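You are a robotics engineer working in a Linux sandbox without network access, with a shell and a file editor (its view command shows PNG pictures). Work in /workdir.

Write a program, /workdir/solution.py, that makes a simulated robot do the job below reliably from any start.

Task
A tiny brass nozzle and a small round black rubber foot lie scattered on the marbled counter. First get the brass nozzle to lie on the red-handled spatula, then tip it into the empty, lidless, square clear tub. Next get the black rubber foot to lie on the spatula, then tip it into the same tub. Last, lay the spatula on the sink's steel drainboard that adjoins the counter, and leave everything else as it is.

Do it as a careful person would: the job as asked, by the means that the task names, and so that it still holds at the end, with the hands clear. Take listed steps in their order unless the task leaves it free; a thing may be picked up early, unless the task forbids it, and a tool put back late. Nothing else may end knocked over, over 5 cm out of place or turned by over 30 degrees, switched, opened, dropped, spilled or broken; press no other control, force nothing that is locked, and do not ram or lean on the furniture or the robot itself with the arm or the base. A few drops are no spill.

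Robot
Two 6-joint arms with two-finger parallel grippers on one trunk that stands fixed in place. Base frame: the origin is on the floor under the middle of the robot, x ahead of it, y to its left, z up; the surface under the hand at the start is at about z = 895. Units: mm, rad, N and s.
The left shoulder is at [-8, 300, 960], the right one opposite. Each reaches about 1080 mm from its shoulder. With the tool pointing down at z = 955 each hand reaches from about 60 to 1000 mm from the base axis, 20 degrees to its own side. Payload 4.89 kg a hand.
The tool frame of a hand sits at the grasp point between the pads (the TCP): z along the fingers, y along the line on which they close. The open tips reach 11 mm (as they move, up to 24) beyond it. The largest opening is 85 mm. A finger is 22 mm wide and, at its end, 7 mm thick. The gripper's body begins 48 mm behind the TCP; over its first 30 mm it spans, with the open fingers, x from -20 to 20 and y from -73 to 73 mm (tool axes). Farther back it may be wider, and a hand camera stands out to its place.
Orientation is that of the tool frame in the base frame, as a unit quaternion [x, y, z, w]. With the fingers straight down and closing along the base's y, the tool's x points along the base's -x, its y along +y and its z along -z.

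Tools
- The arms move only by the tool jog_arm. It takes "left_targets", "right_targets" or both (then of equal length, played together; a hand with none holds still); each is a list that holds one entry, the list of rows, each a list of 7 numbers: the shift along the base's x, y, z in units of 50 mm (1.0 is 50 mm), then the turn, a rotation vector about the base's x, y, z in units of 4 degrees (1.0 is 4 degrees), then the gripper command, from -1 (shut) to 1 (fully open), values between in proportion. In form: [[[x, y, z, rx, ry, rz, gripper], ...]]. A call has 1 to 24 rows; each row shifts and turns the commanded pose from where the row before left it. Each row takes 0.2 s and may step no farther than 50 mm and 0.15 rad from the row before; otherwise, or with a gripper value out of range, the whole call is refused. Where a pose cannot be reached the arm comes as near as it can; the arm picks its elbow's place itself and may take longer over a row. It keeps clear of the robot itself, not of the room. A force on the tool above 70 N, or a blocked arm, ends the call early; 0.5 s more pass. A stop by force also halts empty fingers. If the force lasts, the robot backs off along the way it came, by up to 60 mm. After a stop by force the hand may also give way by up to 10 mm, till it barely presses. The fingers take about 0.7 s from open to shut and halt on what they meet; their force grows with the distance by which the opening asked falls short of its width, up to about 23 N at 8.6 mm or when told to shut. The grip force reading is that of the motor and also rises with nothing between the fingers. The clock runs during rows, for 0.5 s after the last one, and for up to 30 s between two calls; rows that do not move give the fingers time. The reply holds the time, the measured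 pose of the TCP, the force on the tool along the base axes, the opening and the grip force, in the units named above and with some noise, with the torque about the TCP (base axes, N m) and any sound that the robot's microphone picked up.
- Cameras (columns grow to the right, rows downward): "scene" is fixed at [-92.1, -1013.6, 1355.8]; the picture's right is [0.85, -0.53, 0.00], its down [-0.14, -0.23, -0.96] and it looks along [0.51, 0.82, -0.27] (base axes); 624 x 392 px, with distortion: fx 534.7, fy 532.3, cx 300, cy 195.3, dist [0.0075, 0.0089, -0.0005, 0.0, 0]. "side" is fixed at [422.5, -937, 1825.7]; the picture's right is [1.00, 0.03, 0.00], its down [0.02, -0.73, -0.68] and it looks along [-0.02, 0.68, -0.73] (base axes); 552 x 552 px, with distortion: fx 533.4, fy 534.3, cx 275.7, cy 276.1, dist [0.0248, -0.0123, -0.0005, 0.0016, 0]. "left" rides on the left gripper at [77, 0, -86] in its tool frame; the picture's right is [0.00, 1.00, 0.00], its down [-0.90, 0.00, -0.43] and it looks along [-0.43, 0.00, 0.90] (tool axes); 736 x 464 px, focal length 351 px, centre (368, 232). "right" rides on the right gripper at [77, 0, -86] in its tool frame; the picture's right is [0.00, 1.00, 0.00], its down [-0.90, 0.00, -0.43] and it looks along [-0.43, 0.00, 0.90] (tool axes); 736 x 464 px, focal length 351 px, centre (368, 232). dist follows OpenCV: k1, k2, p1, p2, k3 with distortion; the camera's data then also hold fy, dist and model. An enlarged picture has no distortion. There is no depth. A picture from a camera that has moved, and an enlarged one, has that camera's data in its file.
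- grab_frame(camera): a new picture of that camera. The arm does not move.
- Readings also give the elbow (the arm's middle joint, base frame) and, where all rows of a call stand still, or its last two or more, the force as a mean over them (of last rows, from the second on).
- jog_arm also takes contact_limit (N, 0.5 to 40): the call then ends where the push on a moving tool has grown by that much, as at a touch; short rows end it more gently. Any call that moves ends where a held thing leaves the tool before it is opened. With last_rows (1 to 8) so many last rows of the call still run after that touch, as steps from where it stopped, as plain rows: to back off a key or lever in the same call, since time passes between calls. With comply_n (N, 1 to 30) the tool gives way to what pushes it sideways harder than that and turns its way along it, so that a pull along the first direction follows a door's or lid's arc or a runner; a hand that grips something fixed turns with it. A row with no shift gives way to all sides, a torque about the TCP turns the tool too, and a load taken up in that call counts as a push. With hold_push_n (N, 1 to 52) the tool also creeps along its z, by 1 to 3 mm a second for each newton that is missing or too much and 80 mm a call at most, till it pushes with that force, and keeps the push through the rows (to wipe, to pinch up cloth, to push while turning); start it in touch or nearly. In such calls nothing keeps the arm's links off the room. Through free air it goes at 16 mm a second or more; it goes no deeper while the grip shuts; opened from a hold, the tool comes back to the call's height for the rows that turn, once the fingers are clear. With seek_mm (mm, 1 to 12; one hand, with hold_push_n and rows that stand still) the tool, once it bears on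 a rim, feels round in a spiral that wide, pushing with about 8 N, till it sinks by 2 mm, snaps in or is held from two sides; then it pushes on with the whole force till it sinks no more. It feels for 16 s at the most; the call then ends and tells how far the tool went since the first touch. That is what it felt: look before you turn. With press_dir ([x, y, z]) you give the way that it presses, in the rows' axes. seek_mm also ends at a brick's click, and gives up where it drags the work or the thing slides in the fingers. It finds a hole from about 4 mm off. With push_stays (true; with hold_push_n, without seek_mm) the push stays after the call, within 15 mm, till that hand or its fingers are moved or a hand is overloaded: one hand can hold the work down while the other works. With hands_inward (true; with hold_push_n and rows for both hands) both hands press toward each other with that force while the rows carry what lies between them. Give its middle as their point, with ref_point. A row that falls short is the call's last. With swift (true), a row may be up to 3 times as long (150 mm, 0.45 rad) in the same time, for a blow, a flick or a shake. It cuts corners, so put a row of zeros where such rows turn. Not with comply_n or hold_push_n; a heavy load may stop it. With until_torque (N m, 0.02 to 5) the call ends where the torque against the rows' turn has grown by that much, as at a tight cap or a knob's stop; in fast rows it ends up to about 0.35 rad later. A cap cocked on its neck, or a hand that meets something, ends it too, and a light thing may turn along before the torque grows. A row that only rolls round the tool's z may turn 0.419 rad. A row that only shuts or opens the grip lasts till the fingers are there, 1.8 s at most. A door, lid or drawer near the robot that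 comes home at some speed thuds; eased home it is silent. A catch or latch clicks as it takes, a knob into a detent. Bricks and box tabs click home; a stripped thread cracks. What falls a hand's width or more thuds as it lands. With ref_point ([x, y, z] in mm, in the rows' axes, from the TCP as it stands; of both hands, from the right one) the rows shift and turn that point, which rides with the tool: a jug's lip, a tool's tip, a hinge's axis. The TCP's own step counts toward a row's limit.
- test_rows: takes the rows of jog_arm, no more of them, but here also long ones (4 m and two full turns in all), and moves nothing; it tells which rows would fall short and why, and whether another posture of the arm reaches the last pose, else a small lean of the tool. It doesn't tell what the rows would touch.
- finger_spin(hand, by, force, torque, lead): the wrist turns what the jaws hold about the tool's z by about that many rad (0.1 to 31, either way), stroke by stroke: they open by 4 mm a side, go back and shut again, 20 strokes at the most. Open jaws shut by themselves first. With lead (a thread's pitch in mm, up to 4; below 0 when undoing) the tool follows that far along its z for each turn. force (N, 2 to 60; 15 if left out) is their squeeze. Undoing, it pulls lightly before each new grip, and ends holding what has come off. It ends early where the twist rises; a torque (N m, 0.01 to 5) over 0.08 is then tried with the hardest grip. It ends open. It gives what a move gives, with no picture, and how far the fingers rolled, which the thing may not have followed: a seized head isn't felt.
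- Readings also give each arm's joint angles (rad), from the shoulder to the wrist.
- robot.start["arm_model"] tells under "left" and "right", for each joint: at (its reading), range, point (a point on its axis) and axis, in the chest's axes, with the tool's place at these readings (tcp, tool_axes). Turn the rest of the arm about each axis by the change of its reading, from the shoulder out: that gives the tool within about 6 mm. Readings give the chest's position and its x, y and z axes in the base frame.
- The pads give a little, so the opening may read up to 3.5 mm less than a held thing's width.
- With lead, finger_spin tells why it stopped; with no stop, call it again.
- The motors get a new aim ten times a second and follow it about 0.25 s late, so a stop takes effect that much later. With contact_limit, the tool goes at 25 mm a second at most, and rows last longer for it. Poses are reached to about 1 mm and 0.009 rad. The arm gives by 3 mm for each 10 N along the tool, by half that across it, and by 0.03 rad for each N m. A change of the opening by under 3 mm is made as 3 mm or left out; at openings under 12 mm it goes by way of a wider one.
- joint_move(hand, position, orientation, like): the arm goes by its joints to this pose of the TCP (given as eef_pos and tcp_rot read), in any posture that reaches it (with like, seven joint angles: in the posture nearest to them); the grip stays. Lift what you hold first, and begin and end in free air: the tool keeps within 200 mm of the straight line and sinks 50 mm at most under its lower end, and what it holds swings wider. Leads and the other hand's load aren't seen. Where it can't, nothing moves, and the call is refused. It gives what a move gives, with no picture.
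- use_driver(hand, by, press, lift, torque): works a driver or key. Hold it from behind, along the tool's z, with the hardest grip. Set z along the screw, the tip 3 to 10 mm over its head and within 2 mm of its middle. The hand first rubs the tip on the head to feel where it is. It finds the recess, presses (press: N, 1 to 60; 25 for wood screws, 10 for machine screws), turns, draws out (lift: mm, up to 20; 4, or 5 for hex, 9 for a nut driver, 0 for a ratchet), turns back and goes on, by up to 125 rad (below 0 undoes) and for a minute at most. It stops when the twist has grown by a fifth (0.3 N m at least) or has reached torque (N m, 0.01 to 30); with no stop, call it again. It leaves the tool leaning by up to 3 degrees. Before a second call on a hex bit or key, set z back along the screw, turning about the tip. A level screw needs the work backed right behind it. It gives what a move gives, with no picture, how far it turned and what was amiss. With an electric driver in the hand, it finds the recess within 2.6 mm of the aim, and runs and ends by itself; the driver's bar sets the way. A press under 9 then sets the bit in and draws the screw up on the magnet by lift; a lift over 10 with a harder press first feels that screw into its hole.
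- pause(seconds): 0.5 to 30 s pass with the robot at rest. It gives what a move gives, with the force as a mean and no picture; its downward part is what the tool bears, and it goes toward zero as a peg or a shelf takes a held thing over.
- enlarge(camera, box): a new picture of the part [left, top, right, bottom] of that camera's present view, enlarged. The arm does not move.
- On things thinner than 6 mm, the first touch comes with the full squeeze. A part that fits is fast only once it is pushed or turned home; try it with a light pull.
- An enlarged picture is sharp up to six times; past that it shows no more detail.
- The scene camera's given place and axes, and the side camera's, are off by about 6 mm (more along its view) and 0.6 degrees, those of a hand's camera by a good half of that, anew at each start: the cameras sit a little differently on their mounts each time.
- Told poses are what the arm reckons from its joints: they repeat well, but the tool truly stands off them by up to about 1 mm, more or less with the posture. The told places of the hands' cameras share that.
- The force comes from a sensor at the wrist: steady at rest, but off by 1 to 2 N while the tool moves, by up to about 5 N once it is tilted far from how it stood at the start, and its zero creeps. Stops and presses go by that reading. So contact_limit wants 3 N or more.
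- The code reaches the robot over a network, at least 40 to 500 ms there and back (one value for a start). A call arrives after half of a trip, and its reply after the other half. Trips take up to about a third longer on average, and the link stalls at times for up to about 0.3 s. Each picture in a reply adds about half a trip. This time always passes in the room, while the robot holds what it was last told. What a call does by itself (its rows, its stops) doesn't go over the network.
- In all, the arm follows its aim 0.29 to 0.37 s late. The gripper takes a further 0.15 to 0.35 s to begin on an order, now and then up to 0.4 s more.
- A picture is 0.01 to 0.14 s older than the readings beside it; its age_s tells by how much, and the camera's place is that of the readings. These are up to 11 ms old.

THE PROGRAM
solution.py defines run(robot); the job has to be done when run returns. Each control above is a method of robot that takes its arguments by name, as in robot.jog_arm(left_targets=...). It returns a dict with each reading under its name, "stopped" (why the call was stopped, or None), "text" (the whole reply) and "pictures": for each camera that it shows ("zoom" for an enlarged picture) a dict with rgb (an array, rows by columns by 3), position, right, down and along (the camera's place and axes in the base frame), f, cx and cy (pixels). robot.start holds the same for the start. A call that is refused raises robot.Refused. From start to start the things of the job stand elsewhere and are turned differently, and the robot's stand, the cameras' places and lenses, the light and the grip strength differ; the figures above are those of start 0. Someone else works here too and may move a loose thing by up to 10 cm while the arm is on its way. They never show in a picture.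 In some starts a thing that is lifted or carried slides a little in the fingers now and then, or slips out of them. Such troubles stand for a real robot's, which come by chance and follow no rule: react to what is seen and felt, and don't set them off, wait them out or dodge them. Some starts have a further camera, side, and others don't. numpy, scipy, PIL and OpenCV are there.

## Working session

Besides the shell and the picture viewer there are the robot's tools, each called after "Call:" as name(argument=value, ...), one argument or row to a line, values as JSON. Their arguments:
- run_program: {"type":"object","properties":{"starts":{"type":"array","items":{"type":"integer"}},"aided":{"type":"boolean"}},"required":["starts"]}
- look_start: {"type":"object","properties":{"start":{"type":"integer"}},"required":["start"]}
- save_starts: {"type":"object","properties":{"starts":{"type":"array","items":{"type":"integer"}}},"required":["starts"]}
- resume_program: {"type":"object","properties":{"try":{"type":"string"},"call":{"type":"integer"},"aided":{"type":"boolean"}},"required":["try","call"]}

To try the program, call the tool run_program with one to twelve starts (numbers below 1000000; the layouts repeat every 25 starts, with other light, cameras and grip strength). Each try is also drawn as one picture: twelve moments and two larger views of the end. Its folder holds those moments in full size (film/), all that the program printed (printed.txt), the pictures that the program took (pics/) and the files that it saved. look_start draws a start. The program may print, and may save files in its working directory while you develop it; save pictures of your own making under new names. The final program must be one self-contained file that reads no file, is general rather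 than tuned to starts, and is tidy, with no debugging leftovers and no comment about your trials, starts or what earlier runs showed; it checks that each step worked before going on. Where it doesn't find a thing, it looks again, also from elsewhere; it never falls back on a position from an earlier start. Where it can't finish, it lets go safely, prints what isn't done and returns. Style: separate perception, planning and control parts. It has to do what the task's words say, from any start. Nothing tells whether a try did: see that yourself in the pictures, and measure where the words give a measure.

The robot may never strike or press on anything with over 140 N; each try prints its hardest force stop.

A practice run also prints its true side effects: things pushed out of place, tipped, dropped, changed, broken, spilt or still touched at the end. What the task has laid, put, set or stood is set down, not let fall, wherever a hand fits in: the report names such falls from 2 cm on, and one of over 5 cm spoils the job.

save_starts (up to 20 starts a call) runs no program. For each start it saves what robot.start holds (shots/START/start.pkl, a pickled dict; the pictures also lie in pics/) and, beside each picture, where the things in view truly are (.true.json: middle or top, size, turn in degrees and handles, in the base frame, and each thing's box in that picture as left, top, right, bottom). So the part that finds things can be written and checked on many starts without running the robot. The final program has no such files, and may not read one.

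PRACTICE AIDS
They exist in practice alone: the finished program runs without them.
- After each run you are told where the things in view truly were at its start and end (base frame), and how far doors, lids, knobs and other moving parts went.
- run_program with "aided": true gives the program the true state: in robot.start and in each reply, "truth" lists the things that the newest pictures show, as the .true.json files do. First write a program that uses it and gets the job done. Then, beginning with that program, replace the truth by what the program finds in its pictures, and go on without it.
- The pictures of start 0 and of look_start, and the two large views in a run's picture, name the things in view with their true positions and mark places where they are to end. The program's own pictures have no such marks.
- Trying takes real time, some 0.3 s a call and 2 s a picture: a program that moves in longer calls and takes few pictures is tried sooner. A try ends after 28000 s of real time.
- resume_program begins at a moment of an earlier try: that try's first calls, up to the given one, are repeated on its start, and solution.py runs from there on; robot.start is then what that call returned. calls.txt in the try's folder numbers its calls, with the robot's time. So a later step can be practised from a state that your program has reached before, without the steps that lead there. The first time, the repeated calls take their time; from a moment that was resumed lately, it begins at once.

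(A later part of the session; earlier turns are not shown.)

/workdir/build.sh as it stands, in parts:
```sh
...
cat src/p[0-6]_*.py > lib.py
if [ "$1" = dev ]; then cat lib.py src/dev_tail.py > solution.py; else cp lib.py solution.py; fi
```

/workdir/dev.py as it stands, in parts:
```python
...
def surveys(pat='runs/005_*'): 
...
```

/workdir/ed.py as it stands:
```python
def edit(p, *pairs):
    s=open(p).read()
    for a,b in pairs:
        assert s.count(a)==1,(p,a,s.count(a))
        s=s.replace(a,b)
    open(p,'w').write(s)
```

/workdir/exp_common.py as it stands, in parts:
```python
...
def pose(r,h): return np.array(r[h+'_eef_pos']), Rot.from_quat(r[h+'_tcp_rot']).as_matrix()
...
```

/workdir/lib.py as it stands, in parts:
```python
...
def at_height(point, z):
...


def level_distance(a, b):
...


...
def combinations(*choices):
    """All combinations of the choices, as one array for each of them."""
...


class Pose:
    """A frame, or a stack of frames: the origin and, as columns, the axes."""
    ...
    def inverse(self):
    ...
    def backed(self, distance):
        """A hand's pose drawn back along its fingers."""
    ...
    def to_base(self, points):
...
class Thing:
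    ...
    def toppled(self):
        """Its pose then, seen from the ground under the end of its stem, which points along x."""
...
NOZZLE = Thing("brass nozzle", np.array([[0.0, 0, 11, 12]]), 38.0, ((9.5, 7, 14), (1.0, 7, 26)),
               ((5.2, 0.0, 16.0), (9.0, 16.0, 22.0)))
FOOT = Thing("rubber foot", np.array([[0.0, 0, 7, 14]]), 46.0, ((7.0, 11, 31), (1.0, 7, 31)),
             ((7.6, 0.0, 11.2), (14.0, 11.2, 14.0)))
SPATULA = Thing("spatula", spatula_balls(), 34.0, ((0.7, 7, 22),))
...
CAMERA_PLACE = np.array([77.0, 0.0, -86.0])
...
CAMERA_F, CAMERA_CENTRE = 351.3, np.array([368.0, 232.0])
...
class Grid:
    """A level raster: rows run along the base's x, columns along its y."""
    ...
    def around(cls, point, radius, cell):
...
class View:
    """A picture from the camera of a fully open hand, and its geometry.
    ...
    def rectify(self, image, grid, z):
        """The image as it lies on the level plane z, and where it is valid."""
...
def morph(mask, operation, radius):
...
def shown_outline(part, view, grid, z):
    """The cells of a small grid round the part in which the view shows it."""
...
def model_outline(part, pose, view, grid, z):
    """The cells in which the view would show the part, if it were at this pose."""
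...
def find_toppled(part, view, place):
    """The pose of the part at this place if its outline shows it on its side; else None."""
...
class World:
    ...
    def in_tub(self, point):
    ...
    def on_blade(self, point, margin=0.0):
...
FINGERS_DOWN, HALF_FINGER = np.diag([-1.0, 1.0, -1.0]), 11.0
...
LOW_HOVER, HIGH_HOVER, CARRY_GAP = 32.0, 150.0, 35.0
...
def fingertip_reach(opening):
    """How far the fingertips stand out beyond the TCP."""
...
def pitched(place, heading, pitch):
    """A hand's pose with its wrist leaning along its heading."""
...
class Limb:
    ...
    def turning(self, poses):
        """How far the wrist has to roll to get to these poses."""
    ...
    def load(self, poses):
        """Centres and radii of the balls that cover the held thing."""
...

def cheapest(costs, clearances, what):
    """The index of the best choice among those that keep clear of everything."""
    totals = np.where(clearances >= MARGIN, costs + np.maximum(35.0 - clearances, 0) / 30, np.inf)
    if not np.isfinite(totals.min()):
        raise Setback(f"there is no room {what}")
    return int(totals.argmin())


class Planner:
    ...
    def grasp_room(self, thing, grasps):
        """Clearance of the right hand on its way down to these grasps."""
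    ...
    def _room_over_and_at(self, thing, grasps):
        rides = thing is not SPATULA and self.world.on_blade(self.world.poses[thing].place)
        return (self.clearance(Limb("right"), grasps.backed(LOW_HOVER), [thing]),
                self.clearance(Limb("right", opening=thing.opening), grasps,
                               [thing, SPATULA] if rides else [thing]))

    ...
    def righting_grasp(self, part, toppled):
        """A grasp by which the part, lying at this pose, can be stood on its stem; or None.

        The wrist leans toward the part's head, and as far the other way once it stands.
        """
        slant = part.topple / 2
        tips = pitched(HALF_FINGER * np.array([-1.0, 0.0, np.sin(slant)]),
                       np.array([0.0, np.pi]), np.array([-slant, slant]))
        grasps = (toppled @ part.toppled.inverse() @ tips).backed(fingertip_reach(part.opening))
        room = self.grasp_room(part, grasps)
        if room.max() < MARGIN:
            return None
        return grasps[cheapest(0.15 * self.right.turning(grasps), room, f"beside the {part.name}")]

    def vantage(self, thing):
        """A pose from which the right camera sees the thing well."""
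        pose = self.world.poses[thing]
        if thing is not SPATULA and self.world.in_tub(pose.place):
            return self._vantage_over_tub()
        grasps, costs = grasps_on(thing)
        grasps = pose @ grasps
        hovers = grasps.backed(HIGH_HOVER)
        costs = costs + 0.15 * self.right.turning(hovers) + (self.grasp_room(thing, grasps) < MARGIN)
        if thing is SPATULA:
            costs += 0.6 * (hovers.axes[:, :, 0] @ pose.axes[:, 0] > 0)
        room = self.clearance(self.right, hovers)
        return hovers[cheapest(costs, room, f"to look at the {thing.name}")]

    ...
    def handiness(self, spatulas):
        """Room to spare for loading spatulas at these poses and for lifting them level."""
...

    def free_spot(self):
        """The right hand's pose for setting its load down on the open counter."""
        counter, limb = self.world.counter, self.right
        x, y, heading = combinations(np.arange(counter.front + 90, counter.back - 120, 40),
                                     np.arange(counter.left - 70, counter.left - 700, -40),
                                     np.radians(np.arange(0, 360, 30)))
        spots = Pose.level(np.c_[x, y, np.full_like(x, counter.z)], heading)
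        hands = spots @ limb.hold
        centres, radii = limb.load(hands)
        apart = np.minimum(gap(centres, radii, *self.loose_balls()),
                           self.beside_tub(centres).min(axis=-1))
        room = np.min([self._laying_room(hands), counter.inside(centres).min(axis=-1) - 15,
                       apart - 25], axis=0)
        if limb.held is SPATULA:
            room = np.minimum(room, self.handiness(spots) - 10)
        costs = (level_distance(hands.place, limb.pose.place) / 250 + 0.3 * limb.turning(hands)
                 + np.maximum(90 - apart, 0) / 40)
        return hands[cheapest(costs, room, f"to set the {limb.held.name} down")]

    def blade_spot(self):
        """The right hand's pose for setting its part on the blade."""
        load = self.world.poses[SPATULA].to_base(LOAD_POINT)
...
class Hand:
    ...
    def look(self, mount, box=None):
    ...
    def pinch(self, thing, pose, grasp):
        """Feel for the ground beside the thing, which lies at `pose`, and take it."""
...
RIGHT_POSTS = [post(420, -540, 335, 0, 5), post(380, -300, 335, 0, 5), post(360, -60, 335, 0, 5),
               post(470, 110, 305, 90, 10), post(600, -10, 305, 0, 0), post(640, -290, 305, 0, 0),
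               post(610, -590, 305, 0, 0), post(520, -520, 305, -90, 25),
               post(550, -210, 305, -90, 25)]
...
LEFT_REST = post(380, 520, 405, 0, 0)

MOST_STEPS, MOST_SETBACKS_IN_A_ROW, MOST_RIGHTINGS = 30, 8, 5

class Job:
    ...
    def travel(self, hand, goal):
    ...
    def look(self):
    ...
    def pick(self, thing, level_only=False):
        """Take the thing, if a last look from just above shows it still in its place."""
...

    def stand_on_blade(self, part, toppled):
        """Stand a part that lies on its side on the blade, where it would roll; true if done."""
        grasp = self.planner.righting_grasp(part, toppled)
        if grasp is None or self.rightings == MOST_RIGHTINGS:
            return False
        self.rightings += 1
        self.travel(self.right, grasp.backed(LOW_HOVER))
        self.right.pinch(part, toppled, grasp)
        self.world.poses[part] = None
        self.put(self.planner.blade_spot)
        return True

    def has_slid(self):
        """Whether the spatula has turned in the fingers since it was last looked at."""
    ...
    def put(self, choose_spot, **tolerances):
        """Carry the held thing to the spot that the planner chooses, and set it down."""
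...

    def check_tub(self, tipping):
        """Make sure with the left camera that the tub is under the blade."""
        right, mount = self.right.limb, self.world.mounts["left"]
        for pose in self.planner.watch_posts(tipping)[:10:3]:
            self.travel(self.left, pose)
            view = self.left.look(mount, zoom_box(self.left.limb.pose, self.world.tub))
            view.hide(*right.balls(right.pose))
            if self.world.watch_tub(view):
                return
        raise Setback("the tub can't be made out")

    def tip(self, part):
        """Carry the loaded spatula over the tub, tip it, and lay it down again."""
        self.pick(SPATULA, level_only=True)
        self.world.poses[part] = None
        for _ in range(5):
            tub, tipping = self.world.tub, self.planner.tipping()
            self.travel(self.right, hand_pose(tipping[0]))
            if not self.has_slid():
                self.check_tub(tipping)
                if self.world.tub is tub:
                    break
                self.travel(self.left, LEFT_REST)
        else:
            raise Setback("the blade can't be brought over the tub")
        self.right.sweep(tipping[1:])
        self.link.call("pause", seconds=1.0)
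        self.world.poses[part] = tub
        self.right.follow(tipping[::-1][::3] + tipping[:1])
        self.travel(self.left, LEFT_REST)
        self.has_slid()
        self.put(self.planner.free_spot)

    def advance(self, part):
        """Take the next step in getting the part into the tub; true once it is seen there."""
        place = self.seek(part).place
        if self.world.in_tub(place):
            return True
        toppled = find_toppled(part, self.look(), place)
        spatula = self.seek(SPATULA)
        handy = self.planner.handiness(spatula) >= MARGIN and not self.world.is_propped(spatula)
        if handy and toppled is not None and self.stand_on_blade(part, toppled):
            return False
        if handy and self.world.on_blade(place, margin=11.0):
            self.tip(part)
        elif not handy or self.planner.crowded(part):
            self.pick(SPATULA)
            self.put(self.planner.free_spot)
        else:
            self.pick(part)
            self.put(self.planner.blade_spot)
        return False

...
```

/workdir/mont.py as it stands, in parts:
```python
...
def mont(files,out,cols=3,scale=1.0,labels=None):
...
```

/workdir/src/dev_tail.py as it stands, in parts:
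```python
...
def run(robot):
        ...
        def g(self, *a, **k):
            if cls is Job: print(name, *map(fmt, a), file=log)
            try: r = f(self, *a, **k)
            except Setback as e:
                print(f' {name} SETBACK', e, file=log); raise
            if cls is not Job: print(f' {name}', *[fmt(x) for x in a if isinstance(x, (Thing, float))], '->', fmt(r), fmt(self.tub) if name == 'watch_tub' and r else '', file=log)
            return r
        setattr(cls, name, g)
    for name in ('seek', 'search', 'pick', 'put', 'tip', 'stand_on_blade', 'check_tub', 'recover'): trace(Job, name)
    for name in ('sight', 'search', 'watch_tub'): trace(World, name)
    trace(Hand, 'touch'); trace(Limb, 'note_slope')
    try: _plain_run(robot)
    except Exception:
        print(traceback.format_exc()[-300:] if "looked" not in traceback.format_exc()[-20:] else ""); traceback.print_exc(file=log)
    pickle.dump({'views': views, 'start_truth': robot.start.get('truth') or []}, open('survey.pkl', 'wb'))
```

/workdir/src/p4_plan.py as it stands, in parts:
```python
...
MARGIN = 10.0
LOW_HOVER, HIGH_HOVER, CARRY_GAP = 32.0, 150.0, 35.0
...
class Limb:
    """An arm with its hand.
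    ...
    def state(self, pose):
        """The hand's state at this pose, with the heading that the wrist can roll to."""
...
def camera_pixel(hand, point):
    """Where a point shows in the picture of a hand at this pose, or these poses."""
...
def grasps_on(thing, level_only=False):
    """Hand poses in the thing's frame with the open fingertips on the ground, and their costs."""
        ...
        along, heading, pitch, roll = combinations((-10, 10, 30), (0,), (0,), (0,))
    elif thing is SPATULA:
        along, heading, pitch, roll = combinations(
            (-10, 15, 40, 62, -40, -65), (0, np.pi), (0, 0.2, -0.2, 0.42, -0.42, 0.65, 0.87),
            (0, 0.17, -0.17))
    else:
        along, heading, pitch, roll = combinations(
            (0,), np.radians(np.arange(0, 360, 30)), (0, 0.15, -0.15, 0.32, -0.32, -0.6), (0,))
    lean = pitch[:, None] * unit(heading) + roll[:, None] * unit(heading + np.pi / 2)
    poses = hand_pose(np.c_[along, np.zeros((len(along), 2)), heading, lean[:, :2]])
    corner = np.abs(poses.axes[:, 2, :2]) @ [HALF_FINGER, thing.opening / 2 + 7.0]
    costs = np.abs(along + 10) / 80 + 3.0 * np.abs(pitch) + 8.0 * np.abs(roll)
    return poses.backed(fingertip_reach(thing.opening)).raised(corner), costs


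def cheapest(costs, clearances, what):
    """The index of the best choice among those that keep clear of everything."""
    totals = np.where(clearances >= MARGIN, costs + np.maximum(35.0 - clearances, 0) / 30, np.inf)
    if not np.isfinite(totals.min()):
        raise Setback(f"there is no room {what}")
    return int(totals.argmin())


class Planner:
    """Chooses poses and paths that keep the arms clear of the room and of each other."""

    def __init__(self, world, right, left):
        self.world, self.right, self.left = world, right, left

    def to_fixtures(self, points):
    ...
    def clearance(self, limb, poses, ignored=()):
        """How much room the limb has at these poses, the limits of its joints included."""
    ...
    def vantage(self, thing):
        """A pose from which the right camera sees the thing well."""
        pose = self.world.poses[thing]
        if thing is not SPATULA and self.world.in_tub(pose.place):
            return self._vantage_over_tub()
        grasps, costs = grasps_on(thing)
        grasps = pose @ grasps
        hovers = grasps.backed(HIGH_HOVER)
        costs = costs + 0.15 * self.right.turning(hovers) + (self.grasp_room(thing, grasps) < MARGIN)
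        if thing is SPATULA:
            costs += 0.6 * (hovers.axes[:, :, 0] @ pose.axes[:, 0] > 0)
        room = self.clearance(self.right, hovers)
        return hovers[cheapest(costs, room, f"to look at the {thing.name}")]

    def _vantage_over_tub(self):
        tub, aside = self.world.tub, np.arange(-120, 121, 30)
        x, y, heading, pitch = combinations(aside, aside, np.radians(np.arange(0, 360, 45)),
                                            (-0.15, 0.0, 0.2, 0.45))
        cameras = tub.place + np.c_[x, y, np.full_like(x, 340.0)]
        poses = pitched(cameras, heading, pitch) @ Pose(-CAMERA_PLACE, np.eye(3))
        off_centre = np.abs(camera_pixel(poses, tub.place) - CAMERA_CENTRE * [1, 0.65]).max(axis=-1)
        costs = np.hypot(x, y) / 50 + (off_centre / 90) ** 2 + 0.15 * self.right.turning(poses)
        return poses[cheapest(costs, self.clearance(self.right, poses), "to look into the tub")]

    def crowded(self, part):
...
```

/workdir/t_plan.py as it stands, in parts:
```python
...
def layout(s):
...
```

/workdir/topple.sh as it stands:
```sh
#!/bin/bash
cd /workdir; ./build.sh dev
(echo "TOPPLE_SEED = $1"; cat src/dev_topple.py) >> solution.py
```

```bash
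cd /workdir && python3 - <<'EOF'
from ed import edit
edit('src/p4_plan.py',
('''        """A grasp by which the part, lying at this pose, can be stood on its stem; or None.

        The wrist leans toward the part's head, and as far the other way once it stands.
        """
        slant = part.topple / 2
        tips = pitched(HALF_FINGER * np.array([-1.0, 0.0, np.sin(slant)]),
                       np.array([0.0, np.pi]), np.array([-slant, slant]))
        grasps = (toppled @ part.toppled.inverse() @ tips).backed(fingertip_reach(part.opening))
        room''','''        """A grasp by which the part, lying at this pose, can be stood on its stem; or None."""
        grasps = toppled @ righting_grasps(part)
        room'''),
('''def cheapest(costs, clearances, what):''','''def righting_grasps(part):
    """Hand poses in the frame of a toppled part, with the open fingertips on the ground.

    The wrist leans toward the part's head, and as far the other way once it stands.
    """
    slant = part.topple / 2
    tips = pitched(HALF_FINGER * np.array([-1.0, 0.0, np.sin(slant)]),
                   np.array([0.0, np.pi]), np.array([-slant, slant]))
    return (part.toppled.inverse() @ tips).backed(fingertip_reach(part.opening))


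def cheapest(costs, clearances, what):'''),
('''        rides = thing is not SPATULA and self.world.on_blade(self.world.poses[thing].place)
''','''        pose = self.world.poses[thing]
        rides = thing is not SPATULA and pose is not None and self.world.on_blade(pose.place)
'''),
('''    def free_spot(self):
        """The right hand's pose for setting its load down on the open counter."""
''','''    def free_spot(self, lie=None):
        """The right hand's pose for setting its load down on the open counter.

        `lie` is the true pose of a toppled part in the frame by which it is
        held; that gets a spot with room to stand it up.
        """
'''),
('''            room = np.minimum(room, self.handiness(spots) - 10)
        costs = (level_distance(hands.place, limb.pose.place) / 250 + 0.3 * limb.turning(hands)
                 + np.maximum(90 - apart, 0) / 40)
''','''            room = np.minimum(room, self.handiness(spots) - 10)
        costs = (level_distance(hands.place, limb.pose.place) / 250 + 0.3 * limb.turning(hands)
                 + np.maximum(90 - apart, 0) / 40)
        if lie is not None:
            to_right = self.grasp_room(limb.held, (spots @ lie)[:, None] @ righting_grasps(limb.held))
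            costs += np.maximum(70 - to_right.max(axis=-1), 0) / 10
'''))
edit('src/p6_job.py',
('''    def stand_on_blade(self, part, toppled):
        """Stand a part that lies on its side on the blade, where it would roll; true if done."""
        grasp = self.planner.righting_grasp(part, toppled)
        if grasp is None or self.rightings == MOST_RIGHTINGS:
            return False
        self.rightings += 1
        self.travel(self.right, grasp.backed(LOW_HOVER))
        self.right.pinch(part, toppled, grasp)
        self.world.poses[part] = None
        self.put(self.planner.blade_spot)
        return True

''',''),
('''    def check_tub(self, tipping):''','''    def stand_up(self, part, toppled):
        """Stand a toppled part on the blade, or else move it to where there is room for that."""
        self.rightings += 1
        grasp = self.planner.righting_grasp(part, toppled)
        if grasp is None:
            lie = self.world.poses[part].inverse() @ toppled
            self.pick(part)
            self.put(lambda: self.planner.free_spot(lie))
        else:
            self.travel(self.right, grasp.backed(LOW_HOVER))
            self.right.pinch(part, toppled, grasp)
            self.world.poses[part] = None
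            self.put(self.planner.blade_spot)

    def check_tub(self, tipping):'''),
('''        """Take the next step in getting the part into the tub; true once it is seen there."""
''','''        """Take the next step in getting the part into the tub; true once it is seen there.

        On its side the part would roll off the blade, so it is stood up first.
        """
'''),
('''find_toppled(part, self.look(), place)
''','''find_toppled(part, self.look(), place) if self.rightings < MOST_RIGHTINGS else None
'''),
('''        if handy and toppled is not None and self.stand_on_blade(part, toppled):
            return False
        if handy and self.world.on_blade(place, margin=11.0):
''','''        if handy and toppled is None and self.world.on_blade(place, margin=11.0):
'''),
('''            self.put(self.planner.free_spot)
        else:
            self.pick(part)
            self.put(self.planner.blade_spot)
''','''            self.put(self.planner.free_spot)
        elif toppled is not None:
            self.stand_up(part, toppled)
        else:
            self.pick(part)
            self.put(self.planner.blade_spot)
'''),
('30, 8, 5','30, 8, 8'))
edit('src/dev_tail.py',("'stand_on_blade'","'stand_up'"))
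EOF
./build.sh dev
cat > t_top.py <<'EOF'
import sys
from dev import *
import lib
from lib import *
ims=[];lab=[]
for path in sum([surveys(f'runs/{r}_*') for r in sys.argv[1:]],[]):
    d=load(path); vs=[v for v in d['views'] if v['hand']=='right']; mount=vs[-1]['mount']
    for a,v in zip(vs[9:],vs[10:]):
      if v['name']!=a['name']+1: continue
      t=v['truth']
      k=min('NF',key=lambda k:level_distance(t[k][:3],v['tcp'][0])); part={'N':NOZZLE,'F':FOOT}[k]
      V=View(v,'right',v['tcp'][1],mount); top=50<t[k][4]<150
      ground=903. if t[k][2]-(903 if top and k=='N' else 906 if top or k=='N' else 902)>5 else 895.
      place=at_height(t[k],ground); p=find_toppled(part,V,place)
      if not top and p is None: continue
      grid,z=Grid.around(place,26.,.25),ground+8; shown=shown_outline(part,V,grid,z)
      im=(255*(V.rectify(V.rgb,grid,z)[0]/255.)**0.6).astype(np.uint8); im[shown&~morph(shown,cv2.MORPH_ERODE,1)]=(0,255,0); o=0
      if p is not None:
        m=model_outline(part,p,V,grid,z); im[m&~morph(m,cv2.MORPH_ERODE,1)]=(255,0,0); o=(m&shown).sum()/(m|shown).sum()
      ims.append(im); lab.append(f"{path[5:16]} t{t[k][4]:.0f} {o:.2f}")
mont(ims[:28],'tmp/a.png',7,labels=lab[:28])
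EOF
python3 t_top.py 018
```

```text
(no output)
```

View /workdir/tmp/a.png

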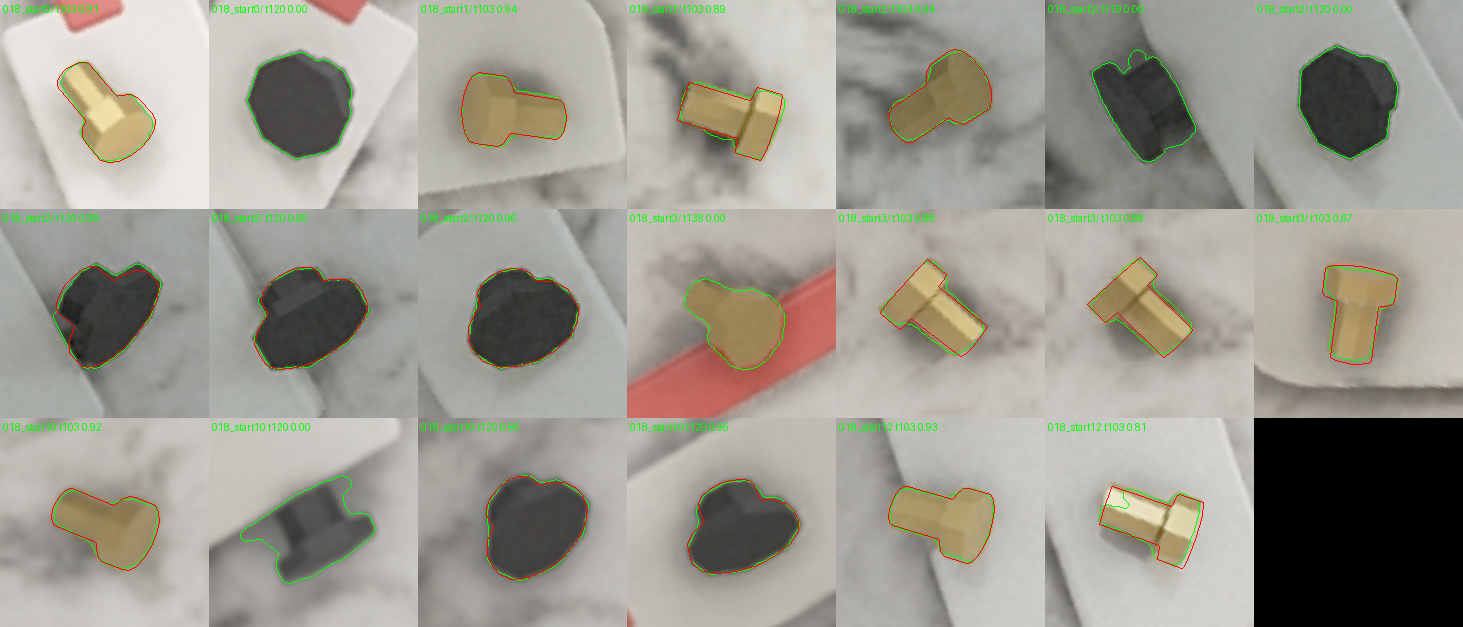

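```bash
cd /workdir && python3 - <<'EOF'
from ed import edit
edit('src/p4_plan.py',
('''        if thing is not SPATULA and self.world.in_tub(pose.place):
            return self._vantage_over_tub()
        grasps, costs = grasps_on(thing)
        grasps = pose @ grasps
        hovers = grasps.backed(HIGH_HOVER)
        costs = costs + 0.15 * self.right.turning(hovers) + (self.grasp_room(thing, grasps) < MARGIN)
        if thing is SPATULA:
            costs += 0.6 * (hovers.axes[:, :, 0] @ pose.axes[:, 0] > 0)
        room = self.clearance(self.right, hovers)
        return hovers[cheapest(costs, room, f"to look at the {thing.name}")]

    def _vantage_over_tub(self):
        tub, aside = self.world.tub, np.arange(-120, 121, 30)
        x, y, heading, pitch = combinations(aside, aside, np.radians(np.arange(0, 360, 45)),
                                            (-0.15, 0.0, 0.2, 0.45))
        cameras = tub.place + np.c_[x, y, np.full_like(x, 340.0)]
        poses = pitched(cameras, heading, pitch) @ Pose(-CAMERA_PLACE, np.eye(3))
        off_centre = np.abs(camera_pixel(poses, tub.place) - CAMERA_CENTRE * [1, 0.65]).max(axis=-1)
        costs = np.hypot(x, y) / 50 + (off_centre / 90) ** 2 + 0.15 * self.right.turning(poses)
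        return poses[cheapest(costs, self.clearance(self.right, poses), "to look into the tub")]
''','''        if thing is SPATULA:
            poses, costs = self._over_handle(pose)
        elif self.world.in_tub(pose.place):
            poses, costs = self._straight_over(self.world.tub.place, 340.0)
        else:
            poses, costs = self._straight_over(pose.place, 260.0)
        costs = costs + 0.15 * self.right.turning(poses)
        return poses[cheapest(costs, self.clearance(self.right, poses), f"to see the {thing.name}")]

    def _over_handle(self, spatula):
        """Poses high over the grasps, and their costs; the camera should face the blade."""
        grasps, costs = grasps_on(SPATULA)
        grasps = spatula @ grasps
        facing_away = grasps.axes[:, :, 0] @ spatula.axes[:, 0] > 0
        cramped = self.grasp_room(SPATULA, grasps) < MARGIN
        return grasps.backed(HIGH_HOVER), costs + 0.6 * facing_away + cramped

    @staticmethod
    def _straight_over(place, height):
        """Poses with the camera at this height over the place, or nearly, and their costs."""
        aside = np.arange(-120, 121, 30)
        x, y, heading, pitch = combinations(aside, aside, np.radians(np.arange(0, 360, 45)),
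                                            (-0.15, 0.0, 0.2, 0.45))
        cameras = place + np.c_[x, y, np.full_like(x, height)]
        poses = pitched(cameras, heading, pitch) @ Pose(-CAMERA_PLACE, np.eye(3))
        off_centre = np.abs(camera_pixel(poses, place) - CAMERA_CENTRE * [1, 0.65]).max(axis=-1)
        return poses, np.hypot(x, y) / 35 + (off_centre / 90) ** 2
'''))
EOF
./topple.sh 0; cat > t_vant.py <<'EOF'
from t_plan import *
for s in range(0,25,2):
    w=layout(s); pl=Planner(w,Limb('right',RIGHT_POSTS[-1]),Limb('left',LEFT_REST)); out=[]
    for part in (NOZZLE,FOOT):
        v=pl.vantage(part); out.append((w.poses[part].place[:2],(v.to_base(CAMERA_PLACE)-w.poses[part].place)[:2],camera_pixel(v,w.poses[part].place),np.degrees(pl.right.state(v)[3:])))
    print(s,*out[0],'|',*out[1])
EOF
python3 t_vant.py
```

```text
0 [497.  74.] [0. 0.] [368. 144.] [-45.   8.  -8.] | [ 685. -119.] [0. 0.] [368. 144.] [-135.   -8.   -8.]
2 [374. -95.] [0. 0.] [368. 144.] [-90.  -0. -11.] | [ 708. -139.] [0. 0.] [368. 144.] [-135.   -8.   -8.]
4 [ 517. -128.] [0. 0.] [368. 144.] [-90.  -0. -11.] | [304. -85.] [0. 0.] [368. 144.] [-45.   8.  -8.]
6 [445. -14.] [0. 0.] [368. 144.] [-45.   8.  -8.] | [ 544. -125.] [0. 0.] [368. 144.] [-90.  -0. -11.]
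8 [539.  -1.] [0. 0.] [368. 144.] [-45.   8.  -8.] | [ 451. -184.] [0. 0.] [368. 144.] [-90.  -0. -11.]
10 [ 503. -234.] [0. 0.] [368. 144.] [-90.  -0. -11.] | [ 705. -190.] [0. 0.] [368. 144.] [-135.   -8.   -8.]
12 [ 388. -169.] [0. 0.] [368. 144.] [-90.  -0. -11.] | [706. -69.] [0. 0.] [368. 144.] [-135.   -8.   -8.]
14 [ 510. -175.] [0. 0.] [368. 144.] [-90.  -0. -11.] | [671.  43.] [0. 0.] [368. 144.] [-90.  -0. -11.]
16 [495. -33.] [0. 0.] [368. 144.] [-90.  -0. -11.] | [700. -15.] [0. 0.] [368. 144.] [-135.   -8.   -8.]
18 [ 458. -200.] [0. 0.] [368. 144.] [-90.  -0. -11.] | [415. -54.] [0. 0.] [368. 144.] [-90.  -0. -11.]
20 [363. -89.] [0. 0.] [368. 144.] [-90.  -0. -11.] | [ 548. -210.] [0. 0.] [368. 144.] [-90.  -0. -11.]
22 [ 411. -118.] [0. 0.] [368. 144.] [-90.  -0. -11.] | [ 655. -205.] [0. 0.] [368. 144.] [-90.  -0. -11.]
24 [ 270. -147.] [0. 0.] [368. 144.] [-0. 11. -0.] | [ 554. -105.] [0. 0.] [368. 144.] [-90.  -0. -11.]
```

Call:
run_program(
  starts=[0,1,2,3,10,12,19,23],
  aided=true,
)

```text
start 0: the program ran to its end; ended at 308 s after 136 calls; force stops 0; side effects: none; picture: runs/019_start0/film.png
truly, at the start (base frame, mm): spray jet middle [497.0, 74.0, 906.0], turned -58.0 degrees; rubber spatula middle [392.0, -169.0, 899.0], turned 22.0 degrees; small clear tub middle [465.0, -527.0, 957.0], turned -31.0 degrees; rubber foot middle [685.0, -119.0, 902.0], turned -106.0 degrees; clean side drainboard top [530.0, 442.0, 872.0], turned 180.0 degrees
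truly, at the end (base frame, mm): spray jet middle [461.0, -477.0, 907.0], turned 57.0 degrees; rubber spatula middle [560.0, 306.0, 876.0], turned 20.0 degrees; small clear tub middle [465.0, -528.0, 957.0], turned -31.0 degrees; rubber foot middle [452.0, -493.0, 910.0], turned 59.0 degrees; clean side drainboard top [530.0, 442.0, 872.0], turned 180.0 degrees
truly, parts that move: capped wall faucet cold handle turns from 0 (shut) to 90 (open) degrees: 0 at the start, 0 to 0 on the way, 0 at the end; capped wall faucet hot handle turns from 0 (shut) to 90 (open) degrees: 0 at the start, 0 to 0 on the way, 0 at the end
TOPPLE brass nozzle blade
TOPPLE rubber foot blade
Both parts are in the tub and the spatula lies on the drainboard.

start 1: the program ran to its end; ended at 428 s after 224 calls; force stops 0; side effects: none; picture: runs/019_start1/film.png
truly, at the start (base frame, mm): spray jet middle [450.0, -222.0, 906.0], turned 102.0 degrees; rubber spatula middle [391.0, -479.0, 899.0], turned 99.0 degrees; small clear tub middle [596.0, -407.0, 957.0], turned -140.0 degrees; rubber foot middle [618.0, -214.0, 902.0], turned 29.0 degrees; clean side drainboard top [530.0, 392.0, 872.0], turned -180.0 degrees; capped wall faucet cold handle middle [794.0, -387.0, 1305.0], turned to 0.0 degrees (shut 0.0, open 90.0); capped wall faucet hot handle middle [794.0, -153.0, 1305.0], turned to 0.0 degrees (shut 0.0, open 90.0)
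truly, at the end (base frame, mm): spray jet middle [579.0, -438.0, 907.0], turned -111.0 degrees; rubber spatula middle [510.0, 312.0, 876.0], turned 120.0 degrees; small clear tub middle [596.0, -407.0, 957.0], turned -140.0 degrees; rubber foot middle [612.0, -375.0, 906.0], turned -3.0 degrees; clean side drainboard top [530.0, 392.0, 872.0], turned -180.0 degrees
truly, parts that move: capped wall faucet cold handle turns from 0 (shut) to 90 (open) degrees: 0 at the start, 0 to 0 on the way, 0 at the end; capped wall faucet hot handle turns from 0 (shut) to 90 (open) degrees: 0 at the start, 0 to 0 on the way, 0 at the end
Looking again: the fingers missed the brass nozzle.
TOPPLE brass nozzle blade
Looking again: something slipped out of the fingers.
TOPPLE rubber foot counter
Both parts are in the tub and the spatula lies on the drainboard.

start 2: the program ran to its end; ended at 319 s after 157 calls; force stops 0; side effects: none; picture: runs/019_start2/film.png
truly, at the start (base frame, mm): spray jet middle [374.0, -95.0, 906.0], turned 80.0 degrees; rubber spatula middle [555.0, -141.0, 899.0], turned -136.0 degrees; small clear tub middle [618.0, -397.0, 957.0], turned 21.0 degrees; rubber foot middle [708.0, -139.0, 902.0], turned -131.0 degrees; clean side drainboard top [530.0, 442.0, 872.0], turned 180.0 degrees; capped wall faucet cold handle middle [794.0, -337.0, 1305.0], turned to 0.0 degrees (shut 0.0, open 90.0); capped wall faucet hot handle middle [794.0, -104.0, 1305.0], turned to 0.0 degrees (shut 0.0, open 90.0)
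truly, at the end (base frame, mm): spray jet middle [667.0, -412.0, 907.0], turned -36.0 degrees; rubber spatula middle [539.0, 298.0, 876.0], turned 0.0 degrees; small clear tub middle [618.0, -398.0, 957.0], turned 21.0 degrees; rubber foot middle [628.0, -428.0, 906.0], turned 44.0 degrees; clean side drainboard top [530.0, 442.0, 872.0], turned 180.0 degrees
truly, parts that move: capped wall faucet cold handle turns from 0 (shut) to 90 (open) degrees: 0 at the start, 0 to 0 on the way, 0 at the end; capped wall faucet hot handle turns from 0 (shut) to 90 (open) degrees: 0 at the start, 0 to 0 on the way, 0 at the end
TOPPLE brass nozzle counter
TOPPLE rubber foot blade
Both parts are in the tub and the spatula lies on the drainboard.

start 3: the program ran to its end; ended at 346 s after 163 calls; force stops 0; side effects: none; picture: runs/019_start3/film.png
truly, at the start (base frame, mm): spray jet middle [453.0, -30.0, 906.0], turned -133.0 degrees; rubber spatula middle [650.0, -239.0, 899.0], turned -29.0 degrees; small clear tub middle [478.0, -459.0, 957.0], turned -51.0 degrees; rubber foot middle [536.0, 45.0, 902.0], turned -53.0 degrees; clean side drainboard top [530.0, 442.0, 872.0], turned -180.0 degrees; capped wall faucet cold handle middle [794.0, -337.0, 1305.0], turned to 0.0 degrees (shut 0.0, open 90.0); capped wall faucet hot handle middle [794.0, -103.0, 1305.0], turned to 0.0 degrees (shut 0.0, open 90.0)
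truly, at the end (base frame, mm): spray jet middle [470.0, -510.0, 907.0], turned -74.0 degrees; rubber spatula middle [538.0, 296.0, 876.0], turned 0.0 degrees; small clear tub middle [478.0, -459.0, 957.0], turned -51.0 degrees; rubber foot middle [481.0, -491.0, 906.0], turned 175.0 degrees; clean side drainboard top [530.0, 442.0, 872.0], turned -180.0 degrees
truly, parts that move: capped wall faucet cold handle turns from 0 (shut) to 90 (open) degrees: 0 at the start, 0 to 0 on the way, 0 at the end; capped wall faucet hot handle turns from 0 (shut) to 90 (open) degrees: 0 at the start, 0 to 0 on the way, 0 at the end
Looking again: the spatula is not where it was.
TOPPLE brass nozzle blade
Looking again: something slipped out of the fingers.
TOPPLE rubber foot blade
Both parts are in the tub and the spatula lies on the drainboard.

start 10: the program ran to its end; ended at 678 s after 295 calls; force stops 0; side effects: none; picture: runs/019_start10/film.png
truly, at the start (base frame, mm): spray jet middle [503.0, -234.0, 906.0], turned -103.0 degrees; rubber spatula middle [374.0, -265.0, 899.0], turned 60.0 degrees; small clear tub middle [708.0, -331.0, 957.0], turned 156.0 degrees; rubber foot middle [705.0, -190.0, 902.0], turned 34.0 degrees; clean side drainboard top [530.0, 392.0, 872.0], turned 180.0 degrees; capped wall faucet hot handle middle [794.0, -154.0, 1305.0], turned to 0.0 degrees (shut 0.0, open 90.0); capped wall faucet cold handle middle [794.0, -387.0, 1305.0], turned to 0.0 degrees (shut 0.0, open 90.0)
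truly, at the end (base frame, mm): spray jet middle [649.0, -341.0, 907.0], turned 94.0 degrees; rubber spatula middle [507.0, 315.0, 876.0], turned 120.0 degrees; small clear tub middle [708.0, -331.0, 957.0], turned 156.0 degrees; rubber foot middle [662.0, -355.0, 914.0], turned -169.0 degrees; clean side drainboard top [530.0, 392.0, 872.0], turned 180.0 degrees
truly, parts that move: capped wall faucet hot handle turns from 0 (shut) to 90 (open) degrees: 0 at the start, 0 to 0 on the way, 0 at the end; capped wall faucet cold handle turns from 0 (shut) to 90 (open) degrees: 0 at the start, 0 to 0 on the way, 0 at the end
TOPPLE brass nozzle counter
TOPPLE rubber foot blade
Both parts are in the tub and the spatula lies on the drainboard.

start 12: the program ran to its end; ended at 421 s after 195 calls; force stops 0; side effects: none; picture: runs/019_start12/film.png
truly, at the start (base frame, mm): spray jet middle [388.0, -169.0, 906.0], turned 6.0 degrees; rubber spatula middle [440.0, -339.0, 899.0], turned 19.0 degrees; small clear tub middle [695.0, -300.0, 957.0], turned -148.0 degrees; rubber foot middle [706.0, -69.0, 902.0], turned 99.0 degrees; clean side drainboard top [530.0, 442.0, 872.0], turned 180.0 degrees; capped wall faucet cold handle middle [794.0, -337.0, 1305.0], turned to 0.0 degrees (shut 0.0, open 90.0); capped wall faucet hot handle middle [794.0, -104.0, 1305.0], turned to 0.0 degrees (shut 0.0, open 90.0)
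truly, at the end (base frame, mm): spray jet middle [687.0, -351.0, 907.0], turned -166.0 degrees; rubber spatula middle [529.0, -415.0, 899.0], turned 120.0 degrees; small clear tub middle [695.0, -300.0, 957.0], turned -148.0 degrees; rubber foot middle [609.0, -99.0, 902.0], turned -57.0 degrees; clean side drainboard top [530.0, 442.0, 872.0], turned 180.0 degrees; capped wall faucet hot handle middle [794.0, -104.0, 1305.0], turned to 0.0 degrees (shut 0.0, open 90.0)
truly, parts that move: capped wall faucet cold handle turns from 0 (shut) to 90 (open) degrees: 0 at the start, 0 to 0 on the way, 0 at the end; capped wall faucet hot handle turns from 0 (shut) to 90 (open) degrees: 0 at the start, 0 to 0 on the way, 0 at the end
TOPPLE brass nozzle blade
Looking again: something slipped out of the fingers.
TOPPLE rubber foot counter
Looking again: something slipped out of the fingers.
Looking again: the rubber foot is not where it was.
Looking again: the rubber foot is not where it was.
Looking again: the rubber foot is not where it was.
Looking again: the rubber foot is not where it was.
Looking again: the rubber foot is not where it was.
Looking again: the rubber foot is not where it was.
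Not done (the rubber foot is not where it was): tip the rubber foot into the tub; lay the spatula on the drainboard.

start 19: the program ran to its end; ended at 392 s after 202 calls; force stops 0; side effects: none; picture: runs/019_start19/film.png
truly, at the start (base frame, mm): spray jet middle [346.0, -223.0, 906.0], turned 117.0 degrees; rubber spatula middle [315.0, 8.0, 899.0], turned -117.0 degrees; small clear tub middle [578.0, -303.0, 957.0], turned -63.0 degrees; rubber foot middle [660.0, 69.0, 902.0], turned -147.0 degrees; clean side drainboard top [530.0, 442.0, 872.0], turned -180.0 degrees; capped wall faucet hot handle middle [794.0, -103.0, 1305.0], turned to 0.0 degrees (shut 0.0, open 90.0)
truly, at the end (base frame, mm): spray jet middle [614.0, -287.0, 910.0], turned -14.0 degrees; rubber spatula middle [535.0, 320.0, 876.0], turned 20.0 degrees; small clear tub middle [578.0, -303.0, 957.0], turned -63.0 degrees; rubber foot middle [612.0, -315.0, 906.0], turned 125.0 degrees; clean side drainboard top [530.0, 442.0, 872.0], turned -180.0 degrees
truly, parts that move: capped wall faucet hot handle turns from 0 (shut) to 90 (open) degrees: 0 at the start, 0 to 0 on the way, 0 at the end; capped wall faucet cold handle turns from 0 (shut) to 90 (open) degrees: 0 at the start, 0 to 0 on the way, 0 at the end
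TOPPLE brass nozzle counter
TOPPLE rubber foot blade
Both parts are in the tub and the spatula lies on the drainboard.

start 23: the program ran to its end; ended at 400 s after 169 calls; force stops 0; side effects: none; picture: runs/019_start23/film.png
truly, at the start (base frame, mm): spray jet middle [539.0, -254.0, 906.0], turned -129.0 degrees; rubber spatula middle [415.0, -119.0, 899.0], turned 91.0 degrees; small clear tub middle [530.0, -513.0, 957.0], turned 61.0 degrees; rubber foot middle [694.0, 24.0, 902.0], turned 71.0 degrees; clean side drainboard top [530.0, 442.0, 872.0], turned -180.0 degrees; capped wall faucet cold handle middle [794.0, -337.0, 1305.0], turned to 0.0 degrees (shut 0.0, open 90.0)
truly, at the end (base frame, mm): spray jet middle [489.0, -519.0, 907.0], turned 111.0 degrees; rubber spatula middle [439.0, 386.0, 876.0], turned 80.0 degrees; small clear tub middle [530.0, -514.0, 957.0], turned 62.0 degrees; rubber foot middle [556.0, -530.0, 906.0], turned -28.0 degrees; clean side drainboard top [530.0, 442.0, 872.0], turned -180.0 degrees
truly, parts that move: capped wall faucet cold handle turns from 0 (shut) to 90 (open) degrees: 0 at the start, 0 to 0 on the way, 0 at the end; capped wall faucet hot handle turns from 0 (shut) to 90 (open) degrees: 0 at the start, 0 to 0 on the way, 0 at the end
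TOPPLE brass nozzle blade
TOPPLE rubber foot counter
Both parts are in the tub and the spatula lies on the drainboard.
```

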